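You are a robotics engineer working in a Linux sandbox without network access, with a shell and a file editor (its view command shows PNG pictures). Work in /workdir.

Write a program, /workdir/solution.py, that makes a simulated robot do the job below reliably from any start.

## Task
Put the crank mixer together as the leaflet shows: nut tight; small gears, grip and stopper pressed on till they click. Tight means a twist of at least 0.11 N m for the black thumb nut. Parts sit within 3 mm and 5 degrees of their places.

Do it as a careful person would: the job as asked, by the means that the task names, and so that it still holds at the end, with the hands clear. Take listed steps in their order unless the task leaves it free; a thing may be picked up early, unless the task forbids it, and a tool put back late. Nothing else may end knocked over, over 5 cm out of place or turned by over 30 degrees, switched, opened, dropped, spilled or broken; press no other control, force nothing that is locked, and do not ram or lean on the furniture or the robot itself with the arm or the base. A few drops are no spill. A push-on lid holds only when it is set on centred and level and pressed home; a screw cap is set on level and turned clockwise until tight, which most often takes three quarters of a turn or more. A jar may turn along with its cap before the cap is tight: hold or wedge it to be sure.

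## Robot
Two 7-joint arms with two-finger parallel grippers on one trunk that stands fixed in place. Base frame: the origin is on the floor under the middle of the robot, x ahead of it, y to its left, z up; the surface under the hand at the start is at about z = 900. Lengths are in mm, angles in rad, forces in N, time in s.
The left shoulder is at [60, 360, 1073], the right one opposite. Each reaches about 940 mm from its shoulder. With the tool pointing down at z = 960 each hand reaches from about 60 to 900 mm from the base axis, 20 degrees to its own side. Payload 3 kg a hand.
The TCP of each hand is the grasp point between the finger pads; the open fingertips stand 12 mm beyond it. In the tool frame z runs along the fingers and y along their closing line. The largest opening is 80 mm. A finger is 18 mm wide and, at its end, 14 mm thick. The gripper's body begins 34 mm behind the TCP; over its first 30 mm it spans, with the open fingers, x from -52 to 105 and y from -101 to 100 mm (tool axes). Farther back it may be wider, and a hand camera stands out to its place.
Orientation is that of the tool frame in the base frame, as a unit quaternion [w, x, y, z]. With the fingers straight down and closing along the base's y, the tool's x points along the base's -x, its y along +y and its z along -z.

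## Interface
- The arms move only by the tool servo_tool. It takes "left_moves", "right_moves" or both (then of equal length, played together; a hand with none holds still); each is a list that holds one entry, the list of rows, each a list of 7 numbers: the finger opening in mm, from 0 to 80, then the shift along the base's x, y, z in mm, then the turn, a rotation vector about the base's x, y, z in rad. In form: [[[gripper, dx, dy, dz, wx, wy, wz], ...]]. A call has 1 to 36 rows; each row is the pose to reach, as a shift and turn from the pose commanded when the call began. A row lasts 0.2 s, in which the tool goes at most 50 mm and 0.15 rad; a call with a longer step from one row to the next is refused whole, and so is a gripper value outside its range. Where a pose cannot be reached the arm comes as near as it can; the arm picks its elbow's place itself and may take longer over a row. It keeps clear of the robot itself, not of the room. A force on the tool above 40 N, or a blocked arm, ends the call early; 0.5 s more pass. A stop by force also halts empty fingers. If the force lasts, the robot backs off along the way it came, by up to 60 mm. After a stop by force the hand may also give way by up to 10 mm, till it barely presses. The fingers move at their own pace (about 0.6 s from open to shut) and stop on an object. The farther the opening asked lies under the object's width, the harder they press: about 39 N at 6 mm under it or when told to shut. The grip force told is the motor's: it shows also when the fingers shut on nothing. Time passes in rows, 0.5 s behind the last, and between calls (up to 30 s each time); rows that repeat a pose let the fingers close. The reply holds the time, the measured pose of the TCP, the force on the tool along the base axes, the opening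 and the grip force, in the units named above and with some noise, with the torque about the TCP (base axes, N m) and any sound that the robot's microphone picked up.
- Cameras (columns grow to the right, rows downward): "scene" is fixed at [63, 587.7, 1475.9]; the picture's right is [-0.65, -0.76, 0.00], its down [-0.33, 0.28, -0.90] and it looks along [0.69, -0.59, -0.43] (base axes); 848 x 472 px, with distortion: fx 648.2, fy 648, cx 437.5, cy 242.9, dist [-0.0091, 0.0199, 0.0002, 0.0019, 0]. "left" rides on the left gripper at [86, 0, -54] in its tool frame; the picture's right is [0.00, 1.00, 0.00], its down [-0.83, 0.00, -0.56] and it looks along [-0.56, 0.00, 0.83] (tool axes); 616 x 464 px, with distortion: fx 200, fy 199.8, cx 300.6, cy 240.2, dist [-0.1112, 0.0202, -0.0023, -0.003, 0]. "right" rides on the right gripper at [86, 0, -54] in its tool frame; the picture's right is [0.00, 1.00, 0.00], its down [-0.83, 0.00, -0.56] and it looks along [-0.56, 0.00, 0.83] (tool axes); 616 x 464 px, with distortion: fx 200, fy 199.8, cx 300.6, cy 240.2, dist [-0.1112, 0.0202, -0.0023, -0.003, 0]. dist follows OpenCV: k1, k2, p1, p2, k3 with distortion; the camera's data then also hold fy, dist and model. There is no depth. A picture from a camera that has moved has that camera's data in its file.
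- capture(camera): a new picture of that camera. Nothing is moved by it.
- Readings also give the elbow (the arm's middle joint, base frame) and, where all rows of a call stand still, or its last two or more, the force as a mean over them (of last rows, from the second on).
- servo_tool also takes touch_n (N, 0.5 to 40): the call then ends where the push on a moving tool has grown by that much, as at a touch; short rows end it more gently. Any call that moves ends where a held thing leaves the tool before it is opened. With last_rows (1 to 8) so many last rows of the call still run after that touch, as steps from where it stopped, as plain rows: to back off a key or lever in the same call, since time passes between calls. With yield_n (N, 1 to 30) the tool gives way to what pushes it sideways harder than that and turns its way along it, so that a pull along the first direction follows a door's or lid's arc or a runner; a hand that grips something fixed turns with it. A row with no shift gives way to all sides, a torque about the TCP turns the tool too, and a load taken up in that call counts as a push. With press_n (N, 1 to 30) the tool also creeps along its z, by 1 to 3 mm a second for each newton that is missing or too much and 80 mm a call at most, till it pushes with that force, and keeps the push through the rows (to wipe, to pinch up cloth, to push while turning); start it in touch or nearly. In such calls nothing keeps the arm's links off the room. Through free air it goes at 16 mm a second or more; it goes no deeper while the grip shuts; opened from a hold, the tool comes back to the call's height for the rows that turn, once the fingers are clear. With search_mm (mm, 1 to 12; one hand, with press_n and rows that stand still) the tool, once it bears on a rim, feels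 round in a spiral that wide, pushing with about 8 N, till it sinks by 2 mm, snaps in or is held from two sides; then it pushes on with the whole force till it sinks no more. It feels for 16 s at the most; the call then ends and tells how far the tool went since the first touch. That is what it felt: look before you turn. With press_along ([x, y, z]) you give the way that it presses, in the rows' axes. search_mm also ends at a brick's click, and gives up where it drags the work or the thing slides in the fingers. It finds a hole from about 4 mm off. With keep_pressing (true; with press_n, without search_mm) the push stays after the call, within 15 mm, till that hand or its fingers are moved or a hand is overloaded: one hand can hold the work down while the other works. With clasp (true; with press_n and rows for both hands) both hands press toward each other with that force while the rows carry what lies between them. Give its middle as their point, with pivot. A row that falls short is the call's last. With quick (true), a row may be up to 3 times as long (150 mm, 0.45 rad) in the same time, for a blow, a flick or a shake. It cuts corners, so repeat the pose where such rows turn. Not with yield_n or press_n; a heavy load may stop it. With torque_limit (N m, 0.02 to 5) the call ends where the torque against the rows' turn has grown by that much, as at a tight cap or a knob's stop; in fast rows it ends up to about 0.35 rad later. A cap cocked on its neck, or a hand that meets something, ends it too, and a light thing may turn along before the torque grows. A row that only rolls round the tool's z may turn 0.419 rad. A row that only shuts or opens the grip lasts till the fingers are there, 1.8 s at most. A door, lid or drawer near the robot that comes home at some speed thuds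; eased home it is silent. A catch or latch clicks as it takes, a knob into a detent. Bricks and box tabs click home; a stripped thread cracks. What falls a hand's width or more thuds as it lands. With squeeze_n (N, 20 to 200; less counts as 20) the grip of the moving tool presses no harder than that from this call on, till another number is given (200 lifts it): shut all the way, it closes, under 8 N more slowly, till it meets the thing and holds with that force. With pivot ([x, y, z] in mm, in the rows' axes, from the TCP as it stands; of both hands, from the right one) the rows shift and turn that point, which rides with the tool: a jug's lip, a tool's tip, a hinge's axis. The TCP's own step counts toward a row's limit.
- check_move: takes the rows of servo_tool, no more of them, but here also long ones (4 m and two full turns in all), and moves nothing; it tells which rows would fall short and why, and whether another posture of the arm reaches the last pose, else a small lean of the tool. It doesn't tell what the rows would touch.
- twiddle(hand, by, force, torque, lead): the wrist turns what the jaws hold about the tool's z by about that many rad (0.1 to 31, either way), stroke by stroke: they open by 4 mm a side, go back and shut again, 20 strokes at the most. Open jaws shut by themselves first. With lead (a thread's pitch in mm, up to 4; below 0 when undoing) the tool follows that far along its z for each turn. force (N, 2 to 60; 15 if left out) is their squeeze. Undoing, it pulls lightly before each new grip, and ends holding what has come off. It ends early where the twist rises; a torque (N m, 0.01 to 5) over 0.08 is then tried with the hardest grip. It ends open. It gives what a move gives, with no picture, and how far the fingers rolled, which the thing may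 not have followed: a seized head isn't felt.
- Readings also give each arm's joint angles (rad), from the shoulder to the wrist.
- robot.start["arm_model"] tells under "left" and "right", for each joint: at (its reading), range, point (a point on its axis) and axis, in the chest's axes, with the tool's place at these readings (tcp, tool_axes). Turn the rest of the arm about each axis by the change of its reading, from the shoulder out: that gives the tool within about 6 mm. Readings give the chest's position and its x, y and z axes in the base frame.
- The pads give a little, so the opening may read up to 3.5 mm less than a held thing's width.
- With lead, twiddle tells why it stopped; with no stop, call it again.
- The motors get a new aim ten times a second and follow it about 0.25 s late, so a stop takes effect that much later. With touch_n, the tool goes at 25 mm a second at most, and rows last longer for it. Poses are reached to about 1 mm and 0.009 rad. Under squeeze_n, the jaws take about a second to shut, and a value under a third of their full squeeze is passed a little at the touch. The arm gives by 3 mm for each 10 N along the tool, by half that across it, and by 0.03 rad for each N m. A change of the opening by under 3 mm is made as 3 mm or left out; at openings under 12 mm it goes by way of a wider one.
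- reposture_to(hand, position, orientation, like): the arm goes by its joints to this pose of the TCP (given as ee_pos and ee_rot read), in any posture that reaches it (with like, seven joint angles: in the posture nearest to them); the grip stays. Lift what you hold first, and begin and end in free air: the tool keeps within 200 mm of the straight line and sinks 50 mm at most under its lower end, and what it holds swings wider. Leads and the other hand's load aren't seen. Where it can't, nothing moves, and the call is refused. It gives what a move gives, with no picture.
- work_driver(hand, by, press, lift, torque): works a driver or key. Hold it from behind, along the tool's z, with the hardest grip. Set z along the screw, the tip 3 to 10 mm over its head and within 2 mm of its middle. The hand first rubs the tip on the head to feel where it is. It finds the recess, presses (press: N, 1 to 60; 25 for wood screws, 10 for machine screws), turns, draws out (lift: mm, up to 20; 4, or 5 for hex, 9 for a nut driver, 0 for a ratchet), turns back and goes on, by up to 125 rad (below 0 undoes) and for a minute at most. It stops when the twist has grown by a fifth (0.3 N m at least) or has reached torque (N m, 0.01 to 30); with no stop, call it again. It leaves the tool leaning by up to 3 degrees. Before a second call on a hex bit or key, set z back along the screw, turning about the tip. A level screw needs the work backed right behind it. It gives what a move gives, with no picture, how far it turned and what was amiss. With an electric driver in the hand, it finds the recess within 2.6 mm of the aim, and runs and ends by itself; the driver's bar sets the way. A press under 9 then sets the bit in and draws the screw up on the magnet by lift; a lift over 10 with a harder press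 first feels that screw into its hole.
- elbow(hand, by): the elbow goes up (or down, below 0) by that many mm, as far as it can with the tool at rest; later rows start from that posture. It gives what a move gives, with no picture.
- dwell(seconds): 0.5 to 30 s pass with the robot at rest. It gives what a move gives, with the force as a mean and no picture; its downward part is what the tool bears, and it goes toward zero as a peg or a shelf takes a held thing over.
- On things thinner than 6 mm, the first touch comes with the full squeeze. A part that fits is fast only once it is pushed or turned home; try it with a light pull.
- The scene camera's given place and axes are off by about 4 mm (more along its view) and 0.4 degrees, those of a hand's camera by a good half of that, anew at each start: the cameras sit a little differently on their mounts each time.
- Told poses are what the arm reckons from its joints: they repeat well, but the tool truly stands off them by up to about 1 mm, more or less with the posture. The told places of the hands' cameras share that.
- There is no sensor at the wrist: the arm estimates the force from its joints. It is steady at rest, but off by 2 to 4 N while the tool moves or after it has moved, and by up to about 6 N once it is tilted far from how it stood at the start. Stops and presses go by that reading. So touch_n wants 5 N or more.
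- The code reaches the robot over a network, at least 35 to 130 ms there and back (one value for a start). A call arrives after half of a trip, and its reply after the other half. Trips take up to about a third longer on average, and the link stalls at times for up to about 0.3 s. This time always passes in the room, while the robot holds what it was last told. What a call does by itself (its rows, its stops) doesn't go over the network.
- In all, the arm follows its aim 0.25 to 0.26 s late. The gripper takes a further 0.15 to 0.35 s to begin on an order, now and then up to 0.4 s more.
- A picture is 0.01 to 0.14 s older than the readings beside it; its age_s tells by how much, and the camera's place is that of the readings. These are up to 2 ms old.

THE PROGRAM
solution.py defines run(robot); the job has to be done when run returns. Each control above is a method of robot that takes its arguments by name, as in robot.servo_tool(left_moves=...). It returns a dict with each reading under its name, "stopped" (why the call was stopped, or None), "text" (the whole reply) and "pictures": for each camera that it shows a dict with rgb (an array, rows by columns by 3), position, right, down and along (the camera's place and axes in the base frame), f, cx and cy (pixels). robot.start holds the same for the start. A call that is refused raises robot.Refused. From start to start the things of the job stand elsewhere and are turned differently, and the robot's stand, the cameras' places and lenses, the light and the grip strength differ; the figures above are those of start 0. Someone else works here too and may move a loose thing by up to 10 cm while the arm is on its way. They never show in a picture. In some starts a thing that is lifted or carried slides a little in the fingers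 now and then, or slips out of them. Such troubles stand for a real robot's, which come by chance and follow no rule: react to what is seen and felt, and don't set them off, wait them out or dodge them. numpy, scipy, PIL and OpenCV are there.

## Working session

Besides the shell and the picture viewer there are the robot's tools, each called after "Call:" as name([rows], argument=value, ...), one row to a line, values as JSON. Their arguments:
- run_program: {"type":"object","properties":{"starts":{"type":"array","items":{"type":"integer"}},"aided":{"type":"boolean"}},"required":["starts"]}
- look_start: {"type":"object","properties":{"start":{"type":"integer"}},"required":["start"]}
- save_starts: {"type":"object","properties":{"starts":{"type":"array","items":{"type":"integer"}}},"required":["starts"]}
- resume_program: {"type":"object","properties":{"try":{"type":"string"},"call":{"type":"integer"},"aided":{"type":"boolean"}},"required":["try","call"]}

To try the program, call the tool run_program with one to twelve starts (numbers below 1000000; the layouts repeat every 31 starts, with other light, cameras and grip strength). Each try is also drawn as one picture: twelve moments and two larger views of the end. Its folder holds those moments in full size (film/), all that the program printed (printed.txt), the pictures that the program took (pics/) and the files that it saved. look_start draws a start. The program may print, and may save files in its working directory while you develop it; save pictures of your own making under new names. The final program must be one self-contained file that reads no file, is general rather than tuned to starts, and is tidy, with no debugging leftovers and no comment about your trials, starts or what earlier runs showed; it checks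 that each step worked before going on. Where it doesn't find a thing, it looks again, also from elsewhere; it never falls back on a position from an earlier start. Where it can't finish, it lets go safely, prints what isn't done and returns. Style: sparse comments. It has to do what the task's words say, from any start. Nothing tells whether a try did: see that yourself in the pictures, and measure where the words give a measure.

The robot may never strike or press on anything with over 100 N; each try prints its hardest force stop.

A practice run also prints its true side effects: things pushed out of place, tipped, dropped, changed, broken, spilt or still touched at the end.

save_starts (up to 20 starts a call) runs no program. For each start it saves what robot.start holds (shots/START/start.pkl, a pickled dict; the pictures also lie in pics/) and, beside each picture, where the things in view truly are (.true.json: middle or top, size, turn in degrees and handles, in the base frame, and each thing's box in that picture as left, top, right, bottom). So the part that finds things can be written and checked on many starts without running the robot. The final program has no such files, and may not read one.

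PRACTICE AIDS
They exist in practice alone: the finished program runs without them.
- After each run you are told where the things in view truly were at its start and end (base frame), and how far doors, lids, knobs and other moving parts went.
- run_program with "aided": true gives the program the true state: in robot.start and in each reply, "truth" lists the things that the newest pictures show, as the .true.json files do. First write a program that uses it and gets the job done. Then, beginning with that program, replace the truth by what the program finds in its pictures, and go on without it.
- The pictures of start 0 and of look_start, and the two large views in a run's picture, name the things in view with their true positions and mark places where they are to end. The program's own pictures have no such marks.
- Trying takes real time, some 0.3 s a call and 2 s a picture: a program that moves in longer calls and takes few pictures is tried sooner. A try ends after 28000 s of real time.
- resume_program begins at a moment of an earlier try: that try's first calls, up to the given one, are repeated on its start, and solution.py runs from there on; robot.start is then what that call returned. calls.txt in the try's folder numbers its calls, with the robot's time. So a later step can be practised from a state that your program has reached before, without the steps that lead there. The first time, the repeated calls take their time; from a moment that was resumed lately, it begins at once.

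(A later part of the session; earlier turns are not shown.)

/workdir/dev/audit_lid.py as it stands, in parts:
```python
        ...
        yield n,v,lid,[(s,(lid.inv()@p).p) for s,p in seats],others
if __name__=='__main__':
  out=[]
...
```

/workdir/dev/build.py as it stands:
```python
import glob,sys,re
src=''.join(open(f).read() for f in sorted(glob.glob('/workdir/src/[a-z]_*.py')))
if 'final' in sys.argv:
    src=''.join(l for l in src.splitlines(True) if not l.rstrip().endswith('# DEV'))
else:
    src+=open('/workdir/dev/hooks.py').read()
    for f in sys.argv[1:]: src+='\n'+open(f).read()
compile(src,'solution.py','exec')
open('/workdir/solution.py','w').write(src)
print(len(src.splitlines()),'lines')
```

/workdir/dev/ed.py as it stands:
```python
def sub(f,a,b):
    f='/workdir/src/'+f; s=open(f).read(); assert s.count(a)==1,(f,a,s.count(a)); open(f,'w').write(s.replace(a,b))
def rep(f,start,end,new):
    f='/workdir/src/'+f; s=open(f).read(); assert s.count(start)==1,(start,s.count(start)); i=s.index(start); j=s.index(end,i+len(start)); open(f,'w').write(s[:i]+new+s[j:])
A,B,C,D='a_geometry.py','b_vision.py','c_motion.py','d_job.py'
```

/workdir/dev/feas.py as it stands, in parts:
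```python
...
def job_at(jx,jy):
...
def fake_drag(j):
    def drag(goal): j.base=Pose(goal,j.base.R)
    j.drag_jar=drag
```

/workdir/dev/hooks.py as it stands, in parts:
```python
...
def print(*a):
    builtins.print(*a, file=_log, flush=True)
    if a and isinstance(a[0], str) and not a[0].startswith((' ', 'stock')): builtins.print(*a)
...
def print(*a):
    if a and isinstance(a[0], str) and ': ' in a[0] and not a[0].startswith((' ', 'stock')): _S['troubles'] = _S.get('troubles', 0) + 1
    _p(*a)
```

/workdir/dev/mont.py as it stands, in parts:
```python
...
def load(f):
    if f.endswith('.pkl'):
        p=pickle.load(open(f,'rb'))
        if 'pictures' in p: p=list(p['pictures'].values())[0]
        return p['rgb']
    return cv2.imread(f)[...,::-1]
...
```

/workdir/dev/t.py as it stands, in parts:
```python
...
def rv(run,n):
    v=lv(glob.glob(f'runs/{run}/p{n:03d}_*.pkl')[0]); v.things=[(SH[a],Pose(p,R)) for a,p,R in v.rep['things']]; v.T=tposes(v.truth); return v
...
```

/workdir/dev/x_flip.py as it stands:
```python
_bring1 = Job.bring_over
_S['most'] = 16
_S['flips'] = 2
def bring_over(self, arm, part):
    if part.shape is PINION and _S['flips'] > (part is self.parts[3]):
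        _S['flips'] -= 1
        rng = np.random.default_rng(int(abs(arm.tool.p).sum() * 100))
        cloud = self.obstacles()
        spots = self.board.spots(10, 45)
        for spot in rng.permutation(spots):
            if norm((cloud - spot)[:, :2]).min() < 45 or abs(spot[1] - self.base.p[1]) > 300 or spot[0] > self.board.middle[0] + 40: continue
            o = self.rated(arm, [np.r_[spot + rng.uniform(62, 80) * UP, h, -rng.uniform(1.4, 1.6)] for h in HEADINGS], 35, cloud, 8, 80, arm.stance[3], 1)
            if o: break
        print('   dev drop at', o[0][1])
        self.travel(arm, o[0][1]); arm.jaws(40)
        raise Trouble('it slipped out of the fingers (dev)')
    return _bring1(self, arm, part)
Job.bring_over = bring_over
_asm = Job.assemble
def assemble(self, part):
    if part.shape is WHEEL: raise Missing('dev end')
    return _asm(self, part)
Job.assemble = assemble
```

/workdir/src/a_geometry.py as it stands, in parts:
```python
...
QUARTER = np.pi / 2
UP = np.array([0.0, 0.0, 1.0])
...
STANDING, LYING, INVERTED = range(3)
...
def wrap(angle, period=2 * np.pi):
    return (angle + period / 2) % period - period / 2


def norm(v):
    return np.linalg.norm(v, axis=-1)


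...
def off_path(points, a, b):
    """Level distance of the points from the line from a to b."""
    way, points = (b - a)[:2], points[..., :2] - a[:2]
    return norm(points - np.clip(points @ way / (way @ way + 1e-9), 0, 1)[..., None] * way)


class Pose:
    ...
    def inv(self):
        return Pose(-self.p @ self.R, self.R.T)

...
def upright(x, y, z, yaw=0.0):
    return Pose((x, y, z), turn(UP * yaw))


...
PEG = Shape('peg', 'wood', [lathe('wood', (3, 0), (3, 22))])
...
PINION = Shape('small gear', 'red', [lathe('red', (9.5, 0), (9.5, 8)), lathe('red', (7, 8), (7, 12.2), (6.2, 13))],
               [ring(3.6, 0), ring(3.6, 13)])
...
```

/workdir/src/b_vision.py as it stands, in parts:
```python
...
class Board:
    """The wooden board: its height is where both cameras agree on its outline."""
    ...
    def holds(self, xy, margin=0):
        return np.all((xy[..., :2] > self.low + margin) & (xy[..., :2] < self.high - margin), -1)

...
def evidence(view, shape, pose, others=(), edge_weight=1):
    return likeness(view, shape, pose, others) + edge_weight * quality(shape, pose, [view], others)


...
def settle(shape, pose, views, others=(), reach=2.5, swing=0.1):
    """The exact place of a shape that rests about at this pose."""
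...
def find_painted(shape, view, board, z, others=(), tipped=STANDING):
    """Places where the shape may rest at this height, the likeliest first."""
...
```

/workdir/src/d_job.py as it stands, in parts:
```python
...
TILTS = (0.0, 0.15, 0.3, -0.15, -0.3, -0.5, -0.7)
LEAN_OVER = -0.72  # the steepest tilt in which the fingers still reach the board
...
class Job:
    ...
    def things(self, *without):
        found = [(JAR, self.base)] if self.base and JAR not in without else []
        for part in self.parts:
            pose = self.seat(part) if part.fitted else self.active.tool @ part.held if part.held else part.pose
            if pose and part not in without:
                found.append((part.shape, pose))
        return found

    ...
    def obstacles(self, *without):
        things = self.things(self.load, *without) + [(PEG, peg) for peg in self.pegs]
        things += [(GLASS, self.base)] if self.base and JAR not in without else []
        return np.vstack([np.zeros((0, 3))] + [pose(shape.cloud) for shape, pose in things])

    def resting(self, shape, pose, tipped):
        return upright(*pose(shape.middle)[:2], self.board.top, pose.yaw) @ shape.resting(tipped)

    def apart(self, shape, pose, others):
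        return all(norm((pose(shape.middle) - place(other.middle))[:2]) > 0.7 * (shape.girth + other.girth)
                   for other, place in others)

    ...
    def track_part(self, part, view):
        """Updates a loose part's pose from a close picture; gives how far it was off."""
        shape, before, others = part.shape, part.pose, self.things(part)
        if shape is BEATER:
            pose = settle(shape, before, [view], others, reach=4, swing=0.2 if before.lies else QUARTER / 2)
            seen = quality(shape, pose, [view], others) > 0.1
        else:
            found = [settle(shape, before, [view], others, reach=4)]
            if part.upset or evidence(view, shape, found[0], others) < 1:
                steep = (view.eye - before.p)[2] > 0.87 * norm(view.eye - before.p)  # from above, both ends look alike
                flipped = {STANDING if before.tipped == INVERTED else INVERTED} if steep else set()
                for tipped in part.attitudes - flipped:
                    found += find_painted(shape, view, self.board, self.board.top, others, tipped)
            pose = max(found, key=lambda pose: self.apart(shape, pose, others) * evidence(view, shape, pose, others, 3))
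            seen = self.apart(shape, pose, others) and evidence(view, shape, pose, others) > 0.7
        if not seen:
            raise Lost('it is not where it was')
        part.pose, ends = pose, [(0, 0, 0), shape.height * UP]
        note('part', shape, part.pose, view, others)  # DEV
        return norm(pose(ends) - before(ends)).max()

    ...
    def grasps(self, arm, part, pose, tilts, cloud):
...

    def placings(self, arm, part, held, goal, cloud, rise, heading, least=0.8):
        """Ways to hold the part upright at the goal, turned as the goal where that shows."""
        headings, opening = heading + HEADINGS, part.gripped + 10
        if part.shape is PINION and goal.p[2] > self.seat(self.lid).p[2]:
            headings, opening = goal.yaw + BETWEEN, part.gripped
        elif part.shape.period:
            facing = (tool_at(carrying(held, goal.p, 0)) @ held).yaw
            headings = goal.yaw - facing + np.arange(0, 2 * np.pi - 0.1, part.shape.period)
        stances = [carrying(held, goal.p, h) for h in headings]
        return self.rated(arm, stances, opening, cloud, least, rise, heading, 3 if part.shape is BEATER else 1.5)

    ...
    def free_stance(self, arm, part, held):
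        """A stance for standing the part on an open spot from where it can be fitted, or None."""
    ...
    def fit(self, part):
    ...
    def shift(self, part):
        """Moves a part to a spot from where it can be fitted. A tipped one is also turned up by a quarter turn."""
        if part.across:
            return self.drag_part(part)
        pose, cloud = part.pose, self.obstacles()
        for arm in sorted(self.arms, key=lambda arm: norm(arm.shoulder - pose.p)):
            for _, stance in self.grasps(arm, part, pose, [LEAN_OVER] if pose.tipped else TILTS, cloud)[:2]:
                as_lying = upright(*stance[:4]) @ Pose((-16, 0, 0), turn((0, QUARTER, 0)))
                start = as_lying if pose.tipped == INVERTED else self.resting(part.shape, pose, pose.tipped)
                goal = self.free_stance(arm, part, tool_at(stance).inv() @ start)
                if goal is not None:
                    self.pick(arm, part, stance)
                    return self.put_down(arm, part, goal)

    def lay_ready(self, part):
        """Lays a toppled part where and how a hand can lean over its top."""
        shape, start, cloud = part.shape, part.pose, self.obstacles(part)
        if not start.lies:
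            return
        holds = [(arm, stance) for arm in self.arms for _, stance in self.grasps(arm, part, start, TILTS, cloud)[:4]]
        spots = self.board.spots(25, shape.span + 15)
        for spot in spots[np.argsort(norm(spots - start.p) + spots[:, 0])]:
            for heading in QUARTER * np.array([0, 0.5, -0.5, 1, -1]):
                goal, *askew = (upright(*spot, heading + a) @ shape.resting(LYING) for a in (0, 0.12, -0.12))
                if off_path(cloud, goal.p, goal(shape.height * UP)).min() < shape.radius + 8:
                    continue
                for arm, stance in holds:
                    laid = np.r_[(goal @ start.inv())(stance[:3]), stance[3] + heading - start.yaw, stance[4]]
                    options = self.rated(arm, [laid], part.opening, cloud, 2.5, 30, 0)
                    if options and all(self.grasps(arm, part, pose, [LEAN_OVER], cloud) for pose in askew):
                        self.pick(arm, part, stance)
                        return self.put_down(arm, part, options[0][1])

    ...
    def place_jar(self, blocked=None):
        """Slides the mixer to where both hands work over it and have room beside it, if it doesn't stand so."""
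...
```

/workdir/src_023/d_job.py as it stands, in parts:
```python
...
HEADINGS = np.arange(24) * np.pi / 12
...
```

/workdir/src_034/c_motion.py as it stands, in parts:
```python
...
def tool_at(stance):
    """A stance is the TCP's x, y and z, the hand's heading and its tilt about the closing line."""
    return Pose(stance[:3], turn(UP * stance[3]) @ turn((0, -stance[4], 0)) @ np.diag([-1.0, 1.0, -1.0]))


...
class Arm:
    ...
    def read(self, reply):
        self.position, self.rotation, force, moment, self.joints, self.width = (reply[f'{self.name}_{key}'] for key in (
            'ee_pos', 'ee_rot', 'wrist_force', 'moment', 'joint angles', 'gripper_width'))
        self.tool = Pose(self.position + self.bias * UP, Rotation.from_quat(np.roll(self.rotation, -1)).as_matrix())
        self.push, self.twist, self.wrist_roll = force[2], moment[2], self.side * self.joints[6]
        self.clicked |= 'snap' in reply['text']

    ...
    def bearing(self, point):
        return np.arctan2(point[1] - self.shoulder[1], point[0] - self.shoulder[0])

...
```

```bash
cd /workdir; python3 - <<'E'
exec(open('dev/ed.py').read())
rep(D,"""            found = [settle(shape, before, [view], others, reach=4)]""","""        if not seen:""","""            steep = (view.eye - before.p)[2] > 0.87 * norm(view.eye - before.p)  # from above, both ends look alike
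            flipped = {STANDING if before.tipped == INVERTED else INVERTED} if steep else set()
            found = [settle(shape, before, [view], others, reach=4)]
            if part.upset or evidence(view, shape, found[0], others) < 1:
                for tipped in part.attitudes - flipped:
                    found += find_painted(shape, view, self.board, self.board.top, others, tipped)
            scores = [evidence(view, shape, pose, others, 3) * self.apart(shape, pose, others) -
                      0.15 * (steep and pose.tipped != before.tipped) for pose in found]
            pose = found[np.argmax(scores)]
            seen = self.apart(shape, pose, others) and evidence(view, shape, pose, others) > 0.7
""")
s=open('dev/x_flip.py').read()
s=s.replace("-rng.uniform(1.4, 1.6)] for h in HEADINGS]","-rng.uniform(1.45, 1.65)] for h in arm.bearing(spot) + np.array([-0.3, 0, 0.3])]").replace("rng.uniform(62, 80)","rng.uniform(66, 85)")
open('dev/x_flip.py','w').write(s)
E
sed -n '/def track_part/,/def seen_in_hand/p' src/d_job.py; grep -h "dev drop" runs/037*/log.txt; python3 - <<'E'
exec(open('/workdir/dev/t.py').read())
for t in (-1.5,1.5): print(t, tool_at(np.array([0,0,0,0,t])).R[:,2], tool_at(np.array([0,0,0,0,t]))((86,0,-54)))
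E
```

```text
    def track_part(self, part, view):
        """Updates a loose part's pose from a close picture; gives how far it was off."""
        shape, before, others = part.shape, part.pose, self.things(part)
        if shape is BEATER:
            pose = settle(shape, before, [view], others, reach=4, swing=0.2 if before.lies else QUARTER / 2)
            seen = quality(shape, pose, [view], others) > 0.1
        else:
            steep = (view.eye - before.p)[2] > 0.87 * norm(view.eye - before.p)  # from above, both ends look alike
            flipped = {STANDING if before.tipped == INVERTED else INVERTED} if steep else set()
            found = [settle(shape, before, [view], others, reach=4)]
            if part.upset or evidence(view, shape, found[0], others) < 1:
                for tipped in part.attitudes - flipped:
                    found += find_painted(shape, view, self.board, self.board.top, others, tipped)
            scores = [evidence(view, shape, pose, others, 3) * self.apart(shape, pose, others) -
                      0.15 * (steep and pose.tipped != before.tipped) for pose in found]
            pose = found[np.argmax(scores)]
            seen = self.apart(shape, pose, others) and evidence(view, shape, pose, others) > 0.7
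        if not seen:
            raise Lost('it is not where it was')
        part.pose, ends = pose, [(0, 0, 0), shape.height * UP]
        note('part', shape, part.pose, view, others)  # DEV
        return norm(pose(ends) - before(ends)).max()

    def seen_in_hand(self, part, view, held, play=0):
   dev drop at [ 665.    231.   1036.52    1.05   -1.4 ]
   dev drop at [ 721.    261.   1043.02   -2.36   -1.42]
   dev drop at [ 711.    281.   1026.89    1.05   -1.49]
   dev drop at [ 569.    229.   1028.9     0.26   -1.44]
   dev drop at [ 629.     99.   1044.03   -3.67   -1.41]
   dev drop at [ 703.    309.   1041.48    1.05   -1.5 ]
   dev drop at [ 593.    339.   1043.02   -0.79   -1.43]
-1.5 [-1.    0.   -0.07] [47.78  0.   89.6 ]
1.5 [ 1.    0.   -0.07] [-59.95   0.   -81.96]
```

```bash
cd /workdir; python3 - <<'E'
s=open('dev/x_flip.py').read()
s=s.replace("for h in arm.bearing(spot) + np.array([-0.3, 0, 0.3])]","for h in arm.side * np.array([1.05, 1.3, 1.55])]").replace("-rng.uniform(1.45, 1.65)","-rng.uniform(1.42, 1.6)").replace("rng.uniform(66, 85)","rng.uniform(62, 78)")
open('dev/x_flip.py','w').write(s)
E
python3 dev/build.py dev/x_flip.py
```

```text
1770 lines
```

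Call:
run_program(starts=[162,163,166,168,169], aided=true)

```text
start 162: the program ran to its end; ended at 1021 s after 414 calls; force stops 0; side effects: none; picture: runs/038_start162/film.png
truly, at the start (base frame, mm): mixer jar middle [660.0, -60.0, 1010.0], turned -90.0 degrees; wire beater middle [785.0, 65.0, 1013.0], turned -90.0 degrees; wire beater middle [700.0, 65.0, 1013.0], turned -90.0 degrees; geared lid middle [730.0, 215.0, 991.0], turned -90.0 degrees; large yellow gear middle [590.0, 100.0, 979.0], turned -90.0 degrees; gear cover middle [755.0, -220.0, 973.0], turned -90.0 degrees; white crank middle [615.0, -219.0, 976.0], turned -90.0 degrees; small red gear middle [590.0, 255.0, 970.0], turned -90.0 degrees; small red gear middle [590.0, 190.0, 970.0], turned -90.0 degrees; black thumb nut middle [615.0, -330.0, 972.0], turned -90.0 degrees; red crank grip middle [755.0, -330.0, 980.0], turned -90.0 degrees; teal stopper middle [685.0, -395.0, 974.0], turned -90.0 degrees; pastry board middle [685.0, -60.0, 942.0], turned -90.0 degrees
truly, at the end (base frame, mm): mixer jar middle [660.0, -60.0, 1010.0], turned -90.0 degrees; wire beater middle [660.0, -33.0, 1022.0], turned -89.0 degrees; wire beater middle [660.0, -87.0, 1022.0], turned -90.0 degrees; geared lid middle [660.0, -60.0, 1076.0], turned -89.0 degrees; large yellow gear middle [590.0, 100.0, 979.0], turned -90.0 degrees; gear cover middle [755.0, -220.0, 973.0], turned -90.0 degrees; white crank middle [615.0, -219.0, 976.0], turned -90.0 degrees; small red gear middle [545.0, 129.0, 973.0], turned 90.0 degrees; small red gear middle [660.0, -87.0, 1068.0], turned -64.0 degrees; black thumb nut middle [615.0, -330.0, 972.0], turned -90.0 degrees; red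 crank grip middle [755.0, -330.0, 980.0], turned -90.0 degrees; teal stopper middle [685.0, -395.0, 974.0], turned -90.0 degrees; silicone spatula middle [590.0, 620.0, 906.0], turned -90.0 degrees; kitchen scale middle [750.0, 420.0, 909.0], turned -90.0 degrees
truly, parts that move: kitchen scale tare button slides from 0 (shut) to 2 (open) mm: -0 at the start, -0 to -0 on the way, -0 at the end; dial turns from 0 (shut) to 355 (open) degrees: 0 at the start, 0 to 0 on the way, 0 at the end
lid: it slipped out of the fingers
small gear: it slipped out of the fingers (dev)
small gear: it has slid in the fingers
small gear: it slipped out of the fingers (dev)
small gear: it has been moved
small gear: it has been moved
small gear: no hand can bring it to its seat
small gear: no hand can bring it to its seat
small gear: no hand can bring it to its seat
small gear: no hand can bring it to its seat
small gear: no hand can bring it to its seat
small gear: no hand can bring it to its seat
small gear: no hand can bring it to its seat
small gear: no hand can bring it to its seat
small gear: no hand can bring it to its seat
Stopped: gave up on the small gear. Not fitted: small gear, large gear, cover, crank, nut, grip, stopper

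start 163: the program ran to its end; ended at 375 s after 168 calls; force stops 0; side effects: none; picture: runs/038_start163/film.png
truly, at the start (base frame, mm): mixer jar middle [710.0, 40.0, 1010.0], turned -90.0 degrees; wire beater middle [835.0, 165.0, 1013.0], turned -90.0 degrees; wire beater middle [750.0, 165.0, 1013.0], turned -90.0 degrees; geared lid middle [780.0, 315.0, 991.0], turned -90.0 degrees; large yellow gear middle [640.0, 200.0, 979.0], turned -90.0 degrees; gear cover middle [805.0, -120.0, 973.0], turned -90.0 degrees; white crank middle [665.0, -119.0, 976.0], turned -90.0 degrees; small red gear middle [640.0, 355.0, 970.0], turned -90.0 degrees; small red gear middle [640.0, 290.0, 970.0], turned -90.0 degrees; black thumb nut middle [665.0, -230.0, 972.0], turned -90.0 degrees; red crank grip middle [805.0, -230.0, 980.0], turned -90.0 degrees; teal stopper middle [735.0, -295.0, 974.0], turned -90.0 degrees
truly, at the end (base frame, mm): mixer jar middle [681.0, 34.0, 1010.0], turned -89.0 degrees; wire beater middle [681.0, 61.0, 1023.0], turned -89.0 degrees; wire beater middle [682.0, 7.0, 1023.0], turned -89.0 degrees; geared lid middle [681.0, 34.0, 1076.0], turned -89.0 degrees; large yellow gear middle [640.0, 200.0, 979.0], turned -90.0 degrees; gear cover middle [805.0, -120.0, 973.0], turned -90.0 degrees; white crank middle [665.0, -119.0, 976.0], turned -90.0 degrees; small red gear middle [681.0, 61.0, 1068.0], turned 126.0 degrees; small red gear middle [681.0, 7.0, 1068.0], turned 144.0 degrees; black thumb nut middle [665.0, -230.0, 972.0], turned -90.0 degrees; red crank grip middle [805.0, -230.0, 980.0], turned -90.0 degrees; teal stopper middle [735.0, -295.0, 974.0], turned -90.0 degrees; kitchen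 scale tare button middle [714.0, 465.0, 919.0], slid to -0.0 (shut 0.0, open 2.0)
truly, parts that move: kitchen scale tare button slides from 0 (shut) to 2 (open) mm: -0 at the start, -0 to -0 on the way, -0 at the end; dial turns from 0 (shut) to 355 (open) degrees: 0 at the start, 0 to 0 on the way, 0 at the end
small gear: it slipped out of the fingers (dev)
small gear: it slipped out of the fingers (dev)
Stopped: dev end. Not fitted: large gear, cover, crank, nut, grip, stopper

start 166: the program ran to its end; ended at 344 s after 158 calls; force stops 0; side effects: none; picture: runs/038_start166/film.png
truly, at the start (base frame, mm): mixer jar middle [660.0, -60.0, 1010.0], turned -90.0 degrees; wire beater middle [785.0, 65.0, 1013.0], turned -90.0 degrees; wire beater middle [700.0, 65.0, 1013.0], turned -90.0 degrees; geared lid middle [730.0, 215.0, 991.0], turned -90.0 degrees; large yellow gear middle [590.0, 100.0, 979.0], turned -90.0 degrees; gear cover middle [755.0, -220.0, 973.0], turned -90.0 degrees; white crank middle [615.0, -219.0, 976.0], turned -90.0 degrees; small red gear middle [590.0, 255.0, 970.0], turned -90.0 degrees; small red gear middle [590.0, 190.0, 970.0], turned -90.0 degrees; black thumb nut middle [615.0, -330.0, 972.0], turned -90.0 degrees; red crank grip middle [755.0, -330.0, 980.0], turned -90.0 degrees; teal stopper middle [685.0, -395.0, 974.0], turned -90.0 degrees; pastry board middle [685.0, -60.0, 942.0], turned -90.0 degrees; kitchen scale tare button middle [664.0, 365.0, 919.0], slid to -0.0 (shut 0.0, open 2.0)
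truly, at the end (base frame, mm): mixer jar middle [661.0, -60.0, 1010.0], turned -90.0 degrees; wire beater middle [660.0, -33.0, 1022.0], turned -89.0 degrees; geared lid middle [660.0, -60.0, 1076.0], turned -90.0 degrees; large yellow gear middle [590.0, 100.0, 979.0], turned -90.0 degrees; gear cover middle [755.0, -220.0, 973.0], turned -90.0 degrees; white crank middle [615.0, -219.0, 976.0], turned -90.0 degrees; small red gear middle [660.0, -33.0, 1068.0], turned 128.0 degrees; small red gear middle [661.0, -87.0, 1068.0], turned 7.0 degrees; black thumb nut middle [615.0, -330.0, 972.0], turned -90.0 degrees; red crank grip middle [755.0, -330.0, 980.0], turned -90.0 degrees; teal stopper middle [685.0, -395.0, 974.0], turned -90.0 degrees; kitchen scale tare button middle [664.0, 365.0, 919.0], slid to -0.0 (shut 0.0, open 2.0); silicone spatula middle [590.0, 620.0, 906.0], turned -90.0 degrees; kitchen scale middle [750.0, 420.0, 909.0], turned -90.0 degrees
truly, parts that move: kitchen scale tare button slides from 0 (shut) to 2 (open) mm: -0 at the start, -0 to -0 on the way, -0 at the end; dial turns from 0 (shut) to 355 (open) degrees: 0 at the start, 0 to 0 on the way, 0 at the end
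small gear: it slipped out of the fingers (dev)
small gear: it slipped out of the fingers (dev)
Stopped: dev end. Not fitted: large gear, cover, crank, nut, grip, stopper

start 168: the program ran to its end; ended at 726 s after 294 calls; force stops 0; side effects: none; picture: runs/038_start168/film.png
truly, at the start (base frame, mm): mixer jar middle [660.0, 90.0, 1010.0], turned -90.0 degrees; wire beater middle [785.0, 215.0, 1013.0], turned -90.0 degrees; wire beater middle [700.0, 215.0, 1013.0], turned -90.0 degrees; geared lid middle [730.0, 365.0, 991.0], turned -90.0 degrees; large yellow gear middle [590.0, 250.0, 979.0], turned -90.0 degrees; gear cover middle [755.0, -70.0, 973.0], turned -90.0 degrees; white crank middle [615.0, -69.0, 976.0], turned -90.0 degrees; small red gear middle [590.0, 405.0, 970.0], turned -90.0 degrees; small red gear middle [590.0, 340.0, 970.0], turned -90.0 degrees; black thumb nut middle [615.0, -180.0, 972.0], turned -90.0 degrees; red crank grip middle [755.0, -180.0, 980.0], turned -90.0 degrees; teal stopper middle [685.0, -245.0, 974.0], turned -90.0 degrees; kitchen scale tare button middle [664.0, 515.0, 919.0], slid to -0.0 (shut 0.0, open 2.0); pastry board middle [685.0, 90.0, 942.0], turned -90.0 degrees
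truly, at the end (base frame, mm): mixer jar middle [660.0, 73.0, 1010.0], turned -90.0 degrees; wire beater middle [660.0, 99.0, 1023.0], turned -89.0 degrees; wire beater middle [660.0, 45.0, 1023.0], turned -90.0 degrees; geared lid middle [661.0, 72.0, 1076.0], turned -90.0 degrees; large yellow gear middle [590.0, 250.0, 979.0], turned -90.0 degrees; gear cover middle [755.0, -70.0, 973.0], turned -90.0 degrees; white crank middle [615.0, -69.0, 976.0], turned -90.0 degrees; small red gear middle [554.0, 229.0, 972.0], turned 135.0 degrees; small red gear middle [661.0, 45.0, 1068.0], turned 21.0 degrees; black thumb nut middle [615.0, -180.0, 972.0], turned -90.0 degrees; red crank grip middle [755.0, -180.0, 980.0], turned -90.0 degrees; teal stopper middle [685.0, -245.0, 974.0], turned -90.0 degrees; kitchen scale tare button middle [664.0, 515.0, 919.0], slid to -0.0 (shut 0.0, open 2.0); pastry board middle [685.0, 90.0, 942.0], turned -90.0 degrees; kitchen scale middle [750.0, 570.0, 909.0], turned -90.0 degrees
truly, parts that move: kitchen scale tare button slides from 0 (shut) to 2 (open) mm: -0 at the start, -0 to -0 on the way, -0 at the end; dial turns from 0 (shut) to 355 (open) degrees: 0 at the start, 0 to 0 on the way, 0 at the end
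small gear: it slipped out of the fingers (dev)
small gear: it slipped out of the fingers (dev)
small gear: it has been moved
small gear: it slipped out of the fingers
small gear: it has been moved
small gear: no hand can bring it to its seat
small gear: it has been moved
small gear: no hand can bring it to its seat
small gear: it has been moved
small gear: no hand can bring it to its seat
small gear: it has been moved
small gear: no hand can bring it to its seat
small gear: it has been moved
Stopped: gave up on the small gear. Not fitted: small gear, large gear, cover, crank, nut, grip, stopper

start 169: the program ran to its end; ended at 451 s after 196 calls; force stops 0; side effects: none; picture: runs/038_start169/film.png
truly, at the start (base frame, mm): mixer jar middle [710.0, -60.0, 1010.0], turned -90.0 degrees; wire beater middle [835.0, 65.0, 1013.0], turned -90.0 degrees; wire beater middle [750.0, 65.0, 1013.0], turned -90.0 degrees; geared lid middle [780.0, 215.0, 991.0], turned -90.0 degrees; large yellow gear middle [640.0, 100.0, 979.0], turned -90.0 degrees; gear cover middle [805.0, -220.0, 973.0], turned -90.0 degrees; white crank middle [665.0, -219.0, 976.0], turned -90.0 degrees; small red gear middle [640.0, 255.0, 970.0], turned -90.0 degrees; small red gear middle [640.0, 190.0, 970.0], turned -90.0 degrees; black thumb nut middle [665.0, -330.0, 972.0], turned -90.0 degrees; red crank grip middle [805.0, -330.0, 980.0], turned -90.0 degrees; teal stopper middle [735.0, -395.0, 974.0], turned -90.0 degrees; pastry board middle [735.0, -60.0, 942.0], turned -90.0 degrees; kitchen scale tare button middle [714.0, 365.0, 919.0], slid to -0.0 (shut 0.0, open 2.0)
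truly, at the end (base frame, mm): mixer jar middle [671.0, -32.0, 1010.0], turned -90.0 degrees; wire beater middle [670.0, -5.0, 1022.0], turned -2.0 degrees; wire beater middle [670.0, -59.0, 1023.0], turned -90.0 degrees; geared lid middle [670.0, -32.0, 1076.0], turned -92.0 degrees; large yellow gear middle [640.0, 100.0, 979.0], turned -90.0 degrees; gear cover middle [805.0, -220.0, 973.0], turned -90.0 degrees; white crank middle [665.0, -219.0, 976.0], turned -90.0 degrees; small red gear middle [670.0, -5.0, 1068.0], turned 60.0 degrees; small red gear middle [670.0, -59.0, 1068.0], turned -52.0 degrees; black thumb nut middle [665.0, -330.0, 972.0], turned -90.0 degrees; red crank grip middle [805.0, -330.0, 980.0], turned -90.0 degrees; teal stopper middle [735.0, -395.0, 974.0], turned -90.0 degrees; silicone spatula middle [640.0, 620.0, 906.0], turned -90.0 degrees; kitchen scale middle [800.0, 420.0, 909.0], turned -90.0 degrees
truly, parts that move: kitchen scale tare button slides from 0 (shut) to 2 (open) mm: -0 at the start, -0 to -0 on the way, -0 at the end; dial turns from 0 (shut) to 355 (open) degrees: 0 at the start, 0 to 0 on the way, 0 at the end
small gear: it slipped out of the fingers (dev)
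small gear: it slipped out of the fingers (dev)
small gear: it has been moved
small gear: it has been moved
small gear: no hand can bring it to its seat
Stopped: dev end. Not fitted: large gear, cover, crank, nut, grip, stopper
```

```bash
cd /workdir; for s in 162 168 169; do echo "=== $s"; tac runs/038_start$s/log.txt | sed '/dev drop/q' | tac | grep -v "check jar\|track lid\|aim off\|press\|top dz\|wandered\|raised\|stock top\|heard: thud$" | cut -c1-135 | sed 's/small gear/sg/g; s/ part sg//' | head -34; done
```

```text
=== 162
   dev drop at [ 715.    111.   1040.93    1.05   -1.48]
sg: it slipped out of the fingers (dev)
 odd {('small red gear', (719.0, 117.0, 970.0), 180)}
 t355 left plan sg [720.55 116.39 979.9   -0.63   0.  ]
   #54 L0.65 q0.43 err [1.3 0.  1.4] tilt 180
   #55 L0.83 q0.46 err [-0.4  0.3  1.4] tilt 180 TIPPED2 -29 (-170.0)
sg: it has been moved
   #56 L0.78 q0.49 err [-0.3 -0.2  1.4] tilt 180 TIPPED2 -121 (-170.0)
   #57 L0.67 q0.25 err [-0.1 -0.4  1.4] tilt 180 TIPPED2 -162 (-170.0)
   #59 hold q0.18 steady q0.10 loose q0.18 [ 0.4 -0.   3.5] pitch -19.6  err [-0.6  0.  -0.2] tilt 90 TIPPED1 54 (84.0)
 t418 left lower dz -2.0 F-0.7 w15.8
   #60 L0.72 q0.25 err [-8.4 -0.6  1.4] tilt 90 TIPPED1 -13 (82.0)
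   #61 L0.79 q0.42 err [-0.4 -0.2  1.4] tilt 90 TIPPED1 -8 (82.0)
sg: it has been moved
   #62 L0.80 q0.43 err [-0.6 -0.2  1.4] tilt 90 TIPPED1 -8 (82.0)
   #63 L0.81 q0.43 err [-0.3 -0.1  1.4] tilt 90 TIPPED1 -8 (82.0)
   #65 hold q0.29 steady q0.29  err [-0.8 -0.4  1.4] tilt 90 TIPPED1 -0 (91.0)
 t447 left lower dz 0.2 F0.4 w15.8
   #66 L0.81 q0.42 err [-0.  -0.5  1.4] tilt 90 TIPPED1 -0 (90.0)
sg: no hand can bring it to its seat
 odd {('small red gear', (545.0, 129.0, 973.0), 90)}
   #71 L0.76 q0.44 err [-0.5 -0.3  1.4] tilt 90 TIPPED1 0 (90.0)
   #72 L0.85 q0.44 err [-0.8 -0.2  1.4] tilt 90 TIPPED1 0 (90.0)
   #74 hold q0.31 steady q0.29  err [-0.8 -0.   1.3] tilt 90 TIPPED1 0 (90.0)
 t516 left lower dz -0.6 F-1.6 w15.8
   #75 L0.85 q0.42 err [-0.3 -0.7  2.4] tilt 90 TIPPED1 -0 (90.0)
sg: no hand can bring it to its seat
 odd {('small red gear', (545.0, 137.0, 972.0), 90)}
   #80 L0.80 q0.43 err [-0.6 -0.3  2.4] tilt 90 TIPPED1 0 (90.0)
   #81 L0.84 q0.41 err [-0.5 -0.1  2.4] tilt 90 TIPPED1 0 (90.0)
   #83 hold q0.30 steady q0.29  err [-1.7 -0.6  1.8] tilt 90 TIPPED1 -0 (89.0)
 t587 left lower dz -0.4 F0.4 w15.5
   #84 L0.84 q0.41 err [-0.  -0.4  1.4] tilt 90 TIPPED1 -0 (90.0)
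sg: no hand can bring it to its seat
=== 168
   dev drop at [ 643.    299.   1027.36    1.05   -1.5 ]
sg: it slipped out of the fingers (dev)
 odd {('small red gear', (640.0, 293.0, 972.0), 105)}
 t290 left plan sg [639.96 293.36 979.2   -0.64   0.  ]
   #44 L0.76 q0.47 err [-2.1 -0.1  1.8] tilt 105 TIPPED1 62 (161.0)
sg: it has been moved
   #45 L0.81 q0.52 err [-0.2  0.5  1.8] tilt 105 TIPPED1 61 (161.0)
   #46 L0.79 q0.51 err [-0.2  0.4  1.8] tilt 105 TIPPED1 61 (161.0)
   t340.7 ! stopped in row 7 (left hand): the held thing left the tool; the commanded pose is now the measured one
sg: it slipped out of the fingers
 odd {('small red gear', (616.0, 252.0, 970.0), 180)}
   #52 L0.45 q0.40 err [0.6 0.2 0.7] tilt 180
   #53 L0.72 q0.32 err [-2.3 -1.2  3.8] tilt 180 TIPPED1 -26 (169.0)
sg: it has been moved
sg: no hand can bring it to its seat
 odd {('small red gear', (616.0, 252.0, 970.0), 180)}
 t427 left plan sg [615.92 252.45 979.2    0.     0.  ]
   #60 L0.49 q0.41 err [ 0.2 -0.1  0.7] tilt 180
   #61 L0.77 q0.32 err [-0.9  0.1  0.7] tilt 180 TIPPED2 28 (169.0)
sg: it has been moved
   #62 L0.73 q0.45 err [-0.   0.   0.7] tilt 180 TIPPED2 104 (169.0)
   #63 L0.78 q0.25 err [0.3 0.2 0.7] tilt 180 TIPPED2 168 (169.0)
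   #65 hold q0.24 steady q0.19  err [-0.5 -0.4 -0.4] tilt 90 TIPPED1 0 (91.0)
 t487 left lower dz -1.4 F2.1 w15.7
   #66 L0.67 q0.22 err [-6.7  0.1  1.7] tilt 90 TIPPED1 6 (90.0)
   #67 L0.78 q0.37 err [-1.6 -0.6  1.7] tilt 90 TIPPED1 -0 (90.0)
   #68 L0.83 q0.40 err [-1.6 -0.7  1.7] tilt 90 TIPPED1 -1 (90.0)
   #70 hold q0.29 steady q0.25  err [-1.4 -0.5  1.2] tilt 90 TIPPED1 45 (136.0)
 t513 left lower dz -0.6 F0.3 w15.7
   #71 L0.84 q0.46 err [-1.8  0.   1.7] tilt 90 TIPPED1 46 (136.0)
sg: no hand can bring it to its seat
 odd {('small red gear', (554.0, 229.0, 972.0), 90)}
 t533 left plan sg [552.05 227.22 979.2    0.64   0.  ]
   #76 L0.77 q0.46 err [-2.   0.3  1.7] tilt 90 TIPPED1 45 (136.0)
=== 169
   dev drop at [ 671.    241.   1027.37    1.05   -1.49]
sg: it slipped out of the fingers (dev)
 odd {('small red gear', (667.0, 234.0, 973.0), 90)}
 t293 left plan sg [667.43 235.23 979.3   -0.66   0.  ]
   #44 L0.76 q0.45 err [-1.6 -0.2  0.8] tilt 90 TIPPED1 58 (150.0)
sg: it has been moved
   #45 L0.74 q0.46 err [-0.5  0.1  0.8] tilt 90 TIPPED1 60 (150.0)
   #46 L0.70 q0.53 err [-0.5  0.3  0.8] tilt 90 TIPPED1 61 (150.0)
   #48 hold q0.33 steady q0.40  err [-2.1 -0.3 -0.8]
 t356 left lower dz 3.6 F3.4 w15.6
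 t358 left plan sg [598.11 235.23 979.3   -0.66   0.  ]
   #49 L0.64 q0.15 err [122.5 235.2   9.8] TIPPED1 132 (52.0)
sg: it has been moved
sg: no hand can bring it to its seat
 t382 right plan sg [638.74 150.14 979.3   -0.79   0.  ]
   #54 L0.86 q0.53 err [ 0.7 -0.2  0.3]
   #55 L0.80 q0.46 err [1.  0.  0.3]
   #57 hold q0.40 steady q0.33  err [ 0.5 -0.3 -0. ]
   #58 hold q0.40 steady q0.40  err [ 1.2 -0.3  0.7]
 t433 right lower dz -0.2 F-0.8 w15.6
   #59 fitted 1.38 sg L0.00 q0.50 err [ 1.7 -0.3 -1.2]
   t445.9 ! heard: snap
Stopped: dev end. Not fitted: large gear, cover, crank, nut, grip, stopper
```

```bash
cd /workdir; cat dev/feas.py | head -30; cat > dev/state.py <<'E'
exec(open('/workdir/dev/t.py').read())
def trace(*a): pass
def note(*a): pass
class R_:
    Refused=Exception
    def __init__(s,n): s.start=pickle.load(open(f'/workdir/shots/{n}/start.pkl','rb'))
def state(run,n,shot,nfit):
    v=rv(run,n); j=Job(R_(shot)); j.board=Board([a.first_view for a in j.arms]); j.board.top=v.rep['top']
    j.base=v.things[0][1]; j.active=j.arms[0]
    for i,(p,(s,pose)) in enumerate(zip(j.parts,v.things[1:])):
        p.pose=pose; p.fitted=p.done=i<nfit
    return j
E
ls shots | tr '\n' ' '
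```

```text
exec(open('/workdir/dev/t.py').read())
def trace(*a): pass
class FB(Board):
    def __init__(s,c): s.top=964.; s.middle=np.array(c,float); s.low=s.middle-(153,388); s.high=s.middle+(153,388)
class FR: pass
def job_at(jx,jy):
    r=FR(); r.start=pickle.load(open('shots/0/start.pkl','rb'))
    j=Job(r); j.board=FB((jx+25,jy)); j.base=upright(jx,jy,964)
    offs=[(40,125),(125,125),(70,275),(-70,250),(-70,315),(-70,160),(95,-160),(-45,-136),(-45,-270),(95,-270),(25,-335)]
    for p,o in zip(j.parts,offs): p.pose=upright(jx+o[0],jy+o[1],964)
    j.pegs=[p.pose for p in j.parts[:2]]
    for a in j.arms: a.aim=tool_at(np.array([480,330*a.side,1200,-0.3*a.side,0])); a.wrist_roll=0
    j.active=j.arms[0]
    return j
def fake_drag(j):
    def drag(goal): j.base=Pose(goal,j.base.R)
    j.drag_jar=drag
0 1 10 11 12 13 14 15 16 17 18 19 2 20 21 22 23 24 25 26 27 28 29 3 30 31 32 33 4 5 6 7 8 9 
```

```bash
cd /workdir; cat > /tmp/a9.py <<'E'
exec(open('/workdir/dev/state.py').read())
for run,n,shot in (('038_start162',66,162%31),('038_start168',71,168%31)):
    j=state(run,n,shot,4); part=j.parts[4]; pose=part.pose; cloud=j.obstacles()
    print(run,pose.p,pose.yaw,j.board.low,j.board.high)
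    for arm in j.arms:
        for c,st in j.grasps(arm,part,pose,[LEAN_OVER],cloud):
            print(arm.name,st,j.free_stance(arm,part,tool_at(st).inv()@j.resting(PINION,pose,1)))
E
python3 /tmp/a9.py
```

```text
038_start162 [537.77 130.3  974.4 ] -0.006012062479945331 [ 524. -444.] [832. 328.]
left [548.77 130.23 981.16  -3.15  -0.72] None
right [548.77 130.23 981.16   3.14  -0.72] None
038_start168 [547.89 223.39 973.7 ] 0.7851259628200646 [ 524. -296.] [840. 476.]
left [555.67 231.17 980.46  -2.36  -0.72] None
```

```bash
cd /workdir; python3 - <<'E'
exec(open('dev/ed.py').read())
sub(D,"""    def placings(self""","""    def leanings(self, arm, part, pose, cloud):
        \"\"\"Grasps from which a tipped part can be turned up; over a lying one the hand leans from its top end.\"\"\"
        return [(cost, stance) for cost, stance in self.grasps(arm, part, pose, [LEAN_OVER], cloud)
                if not pose.lies or abs(wrap(stance[3] - pose.yaw)) < QUARTER]

    def placings(self""")
sub(D,"""            for _, stance in self.grasps(arm, part, pose, [LEAN_OVER] if pose.tipped else TILTS, cloud)[:2]:
""","""            holds = self.leanings(arm, part, pose, cloud) if pose.tipped else self.grasps(arm, part, pose, TILTS, cloud)
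            for _, stance in holds[:2]:
""")
sub(D,"all(self.grasps(arm, part, pose, [LEAN_OVER], cloud) for pose in askew)","all(self.leanings(arm, part, pose, cloud) for pose in askew)")
E
cat > dev/sim_plan.py <<'E'
exec(open('/workdir/dev/feas.py').read())
import collections
class Done(Exception): pass
def sim(seed):
    rng=np.random.default_rng(seed)
    jx,jy=rng.choice([660,660,710]),rng.choice([-60,-10,40,90])
    j=job_at(jx,jy); fake_drag(j); j.place_jar()
    i=rng.choice([3,3,4,4,9,10]); part=j.parts[i]
    for p in j.parts[:i]: p.fitted=p.done=True
    start=part.pose.p; part.pose=None; cloud=j.obstacles()
    while True:
        xy=start[:2]+(j.base.p-start)[:2]*rng.uniform(0,0.8)+rng.normal(0,25,2)
        if j.board.holds(xy,20) and norm(cloud[:,:2]-xy).min()>part.shape.span+3 and norm(xy-j.base.p[:2])>63+part.shape.span: break
    t=rng.choice([0,1,1,2]); part.pose=upright(*xy,964,rng.uniform(-3.14,3.14))@part.shape.resting(t); log=[]
    def pick(arm,p,stance):
        j.active=arm; p.held=tool_at(stance).inv()@p.pose
        if sys._getframe(1).f_code.co_name=='fit': raise Done
        log.append(sys._getframe(1).f_code.co_name)
    def put_down(arm,p,stance):
        pose=tool_at(stance)@p.held; p.held=None; p.pose=j.resting(p.shape,pose,pose.tipped)
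    j.pick,j.put_down=pick,put_down
    for k in range(3):
        try: j.fit(part)
        except Done: return part.shape.name,t,True,k,log,xy-j.base.p[:2]
        except Trouble as e: log.append('|')
    return part.shape.name,t,False,3,log,(xy-j.base.p[:2]).round(),j.base.p,part.pose.p.round(),part.pose.tipped
if __name__=='__main__':
    C=collections.Counter()
    for seed in range(int(sys.argv[1]),int(sys.argv[2])):
        r=sim(seed); C[r[0],int(r[1]),r[2]]+=1
        if not r[2]: print(seed,*r,flush=True)
    print(sorted(C.items()))
E
timeout 560 python3 dev/sim_plan.py 0 45 > /tmp/o1 2>&1 & timeout 560 python3 dev/sim_plan.py 45 90 > /tmp/o2 2>&1; wait; cat /tmp/o1 /tmp/o2
```

```text
2 small gear 1 False 3 ['|', '|', '|'] [-65. 169.] [675. -41. 964.] [609. 122. 974.] 1
8 small gear 2 False 3 ['shift', '|', '|', '|'] [-56. 188.] [687.  -1. 964.] [619. 183. 974.] 1
13 grip 2 False 3 ['|', '|', '|'] [ 82. -61.] [655.  75. 964.] [737.  14. 996.] 2
14 small gear 1 False 3 ['|', '|', '|'] [-32. 194.] [649.  83. 964.] [610. 278. 974.] 1
23 small gear 1 False 3 ['|', '|', '|'] [-12. 178.] [673. -23. 964.] [659. 149. 974.] 1
28 small gear 2 False 3 ['|', '|', '|'] [-44. 119.] [657.  71. 964.] [613. 190. 977.] 2
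29 small gear 1 False 3 ['|', '|', '|'] [ -8. 187.] [655. -51. 964.] [653. 137. 974.] 1
[(('grip', 1, True), 6), (('grip', 2, False), 1), (('grip', 2, True), 4), (('small gear', 0, True), 8), (('small gear', 1, False), 4), (('small gear', 1, True), 12), (('small gear', 2, False), 2), (('small gear', 2, True), 3), (('stopper', 0, True), 1), (('stopper', 1, True), 3), (('stopper', 2, True), 1)]
50 grip 2 False 3 ['|', '|', '|'] [  50. -102.] [655.  75. 964.] [705. -27. 996.] 2
52 small gear 1 False 3 ['|', '|', '|'] [-20. 199.] [683.  33. 964.] [656. 233. 974.] 1
66 small gear 1 False 3 ['|', '|', '|'] [-41. 216.] [655.  75. 964.] [620. 295. 974.] 1
68 small gear 2 False 3 ['shift', '|', '|', '|'] [-32. 178.] [660. -10. 964.] [559. 172. 974.] 1
71 small gear 1 False 3 ['|', '|', '|'] [ 11. 184.] [655. -53. 964.] [673. 133. 974.] 1
74 small gear 1 False 3 ['|', '|', '|'] [-65. 174.] [681.  35. 964.] [610. 208. 974.] 1
76 small gear 2 False 3 ['shift', '|', '|', '|'] [-14. 173.] [649.  83. 964.] [564. 260. 974.] 1
84 small gear 2 False 3 ['|', '|', '|'] [-31. 126.] [660.  40. 964.] [629. 166. 977.] 2
89 small gear 2 False 3 ['|', '|', '|'] [-10. 130.] [683.  33. 964.] [673. 163. 977.] 2
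[(('grip', 1, True), 5), (('grip', 2, False), 1), (('grip', 2, True), 3), (('small gear', 0, True), 10), (('small gear', 1, False), 4), (('small gear', 1, True), 6), (('small gear', 2, False), 4), (('small gear', 2, True), 5), (('stopper', 0, True), 1), (('stopper', 1, True), 5), (('stopper', 2, True), 1)]
```

```bash
cd /workdir; cat > /tmp/b1.py <<'E'
__name__='lib'
exec(open('/workdir/dev/sim_plan.py').read())
seen=set()
_lr=Job.lay_ready
def lr(self,part):
    if CUR not in seen:
        seen.add(CUR); start,cloud=part.pose,self.obstacles(part)
        holds=[(a.name,s[3:].round(2)) for a in self.arms for _,s in self.grasps(a,part,start,TILTS,cloud)[:4]]
        spots=self.board.spots(25,part.shape.span+15); ok=[]
        for spot in spots:
            for h in QUARTER*np.array([0,.5,-.5,1,-1]):
                g=[upright(*spot,h+a)@part.shape.resting(1) for a in (0,.12,-.12)]
                if off_path(cloud,g[0].p,g[0](13*UP)).min()>17.5:
                    for a in self.arms:
                        if all(self.leanings(a,part,p,cloud) for p in g): ok.append(a.name)
        near=sorted((round(norm((p.p-start.p)[:2])),s.name) for s,p in self.things(part)+[(PEG,p) for p in self.pegs])[:2]
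        print(CUR,'tipped',start.tipped,'yaw',round(start.yaw,2),'holds',len(holds),holds[:2],'spots',collections.Counter(ok),near)
    return _lr(self,part)
Job.lay_ready=lr
for CUR in map(int,sys.argv[1:]): sim(CUR)
E
timeout 500 python3 /tmp/b1.py 2 8 14 23 29 28 > /tmp/o1 2>&1 & timeout 500 python3 /tmp/b1.py 52 66 68 71 74 76 > /tmp/o2 2>&1; wait; cat /tmp/o1 /tmp/o2
```

```text
2 tipped 1 yaw 1.44 holds 0 [] spots Counter({'left': 101, 'right': 27}) [(42, 'large gear'), (124, 'beater')]
8 tipped 1 yaw -2.81 holds 0 [] spots Counter({'left': 101, 'right': 27}) [(39, 'large gear'), (124, 'small gear')]
14 tipped 1 yaw -0.21 holds 0 [] spots Counter({'left': 245, 'right': 14}) [(35, 'large gear'), (109, 'peg')]
23 tipped 1 yaw 1.36 holds 0 [] spots Counter({'left': 222, 'right': 27}) [(44, 'peg'), (82, 'beater')]
29 tipped 1 yaw -3.01 holds 0 [] spots Counter({'left': 124, 'right': 28}) [(39, 'large gear'), (120, 'peg')]
28 tipped 2 yaw 0.0 holds 1 [('left', array([-1.31,  0.15]))] spots Counter({'left': 182, 'right': 14}) [(64, 'large gear'), (88, 'beater')]
52 tipped 1 yaw -0.16 holds 0 [] spots Counter({'left': 115, 'right': 25}) [(37, 'large gear'), (116, 'peg')]
66 tipped 1 yaw -2.49 holds 0 [] spots Counter({'left': 130, 'right': 15}) [(50, 'large gear'), (112, 'small gear')]
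68 tipped 1 yaw -0.99 holds 0 [] spots Counter({'left': 198, 'right': 31}) [(38, 'large gear'), (152, 'peg')]
71 tipped 1 yaw -2.85 holds 0 [] spots Counter({'left': 150, 'right': 27}) [(37, 'large gear'), (79, 'peg')]
74 tipped 1 yaw 0.15 holds 0 [] spots Counter({'left': 245, 'right': 14}) [(46, 'large gear'), (90, 'peg')]
76 tipped 1 yaw 1.69 holds 0 [] spots Counter({'left': 245, 'right': 14}) [(28, 'large gear'), (144, 'peg')]
```

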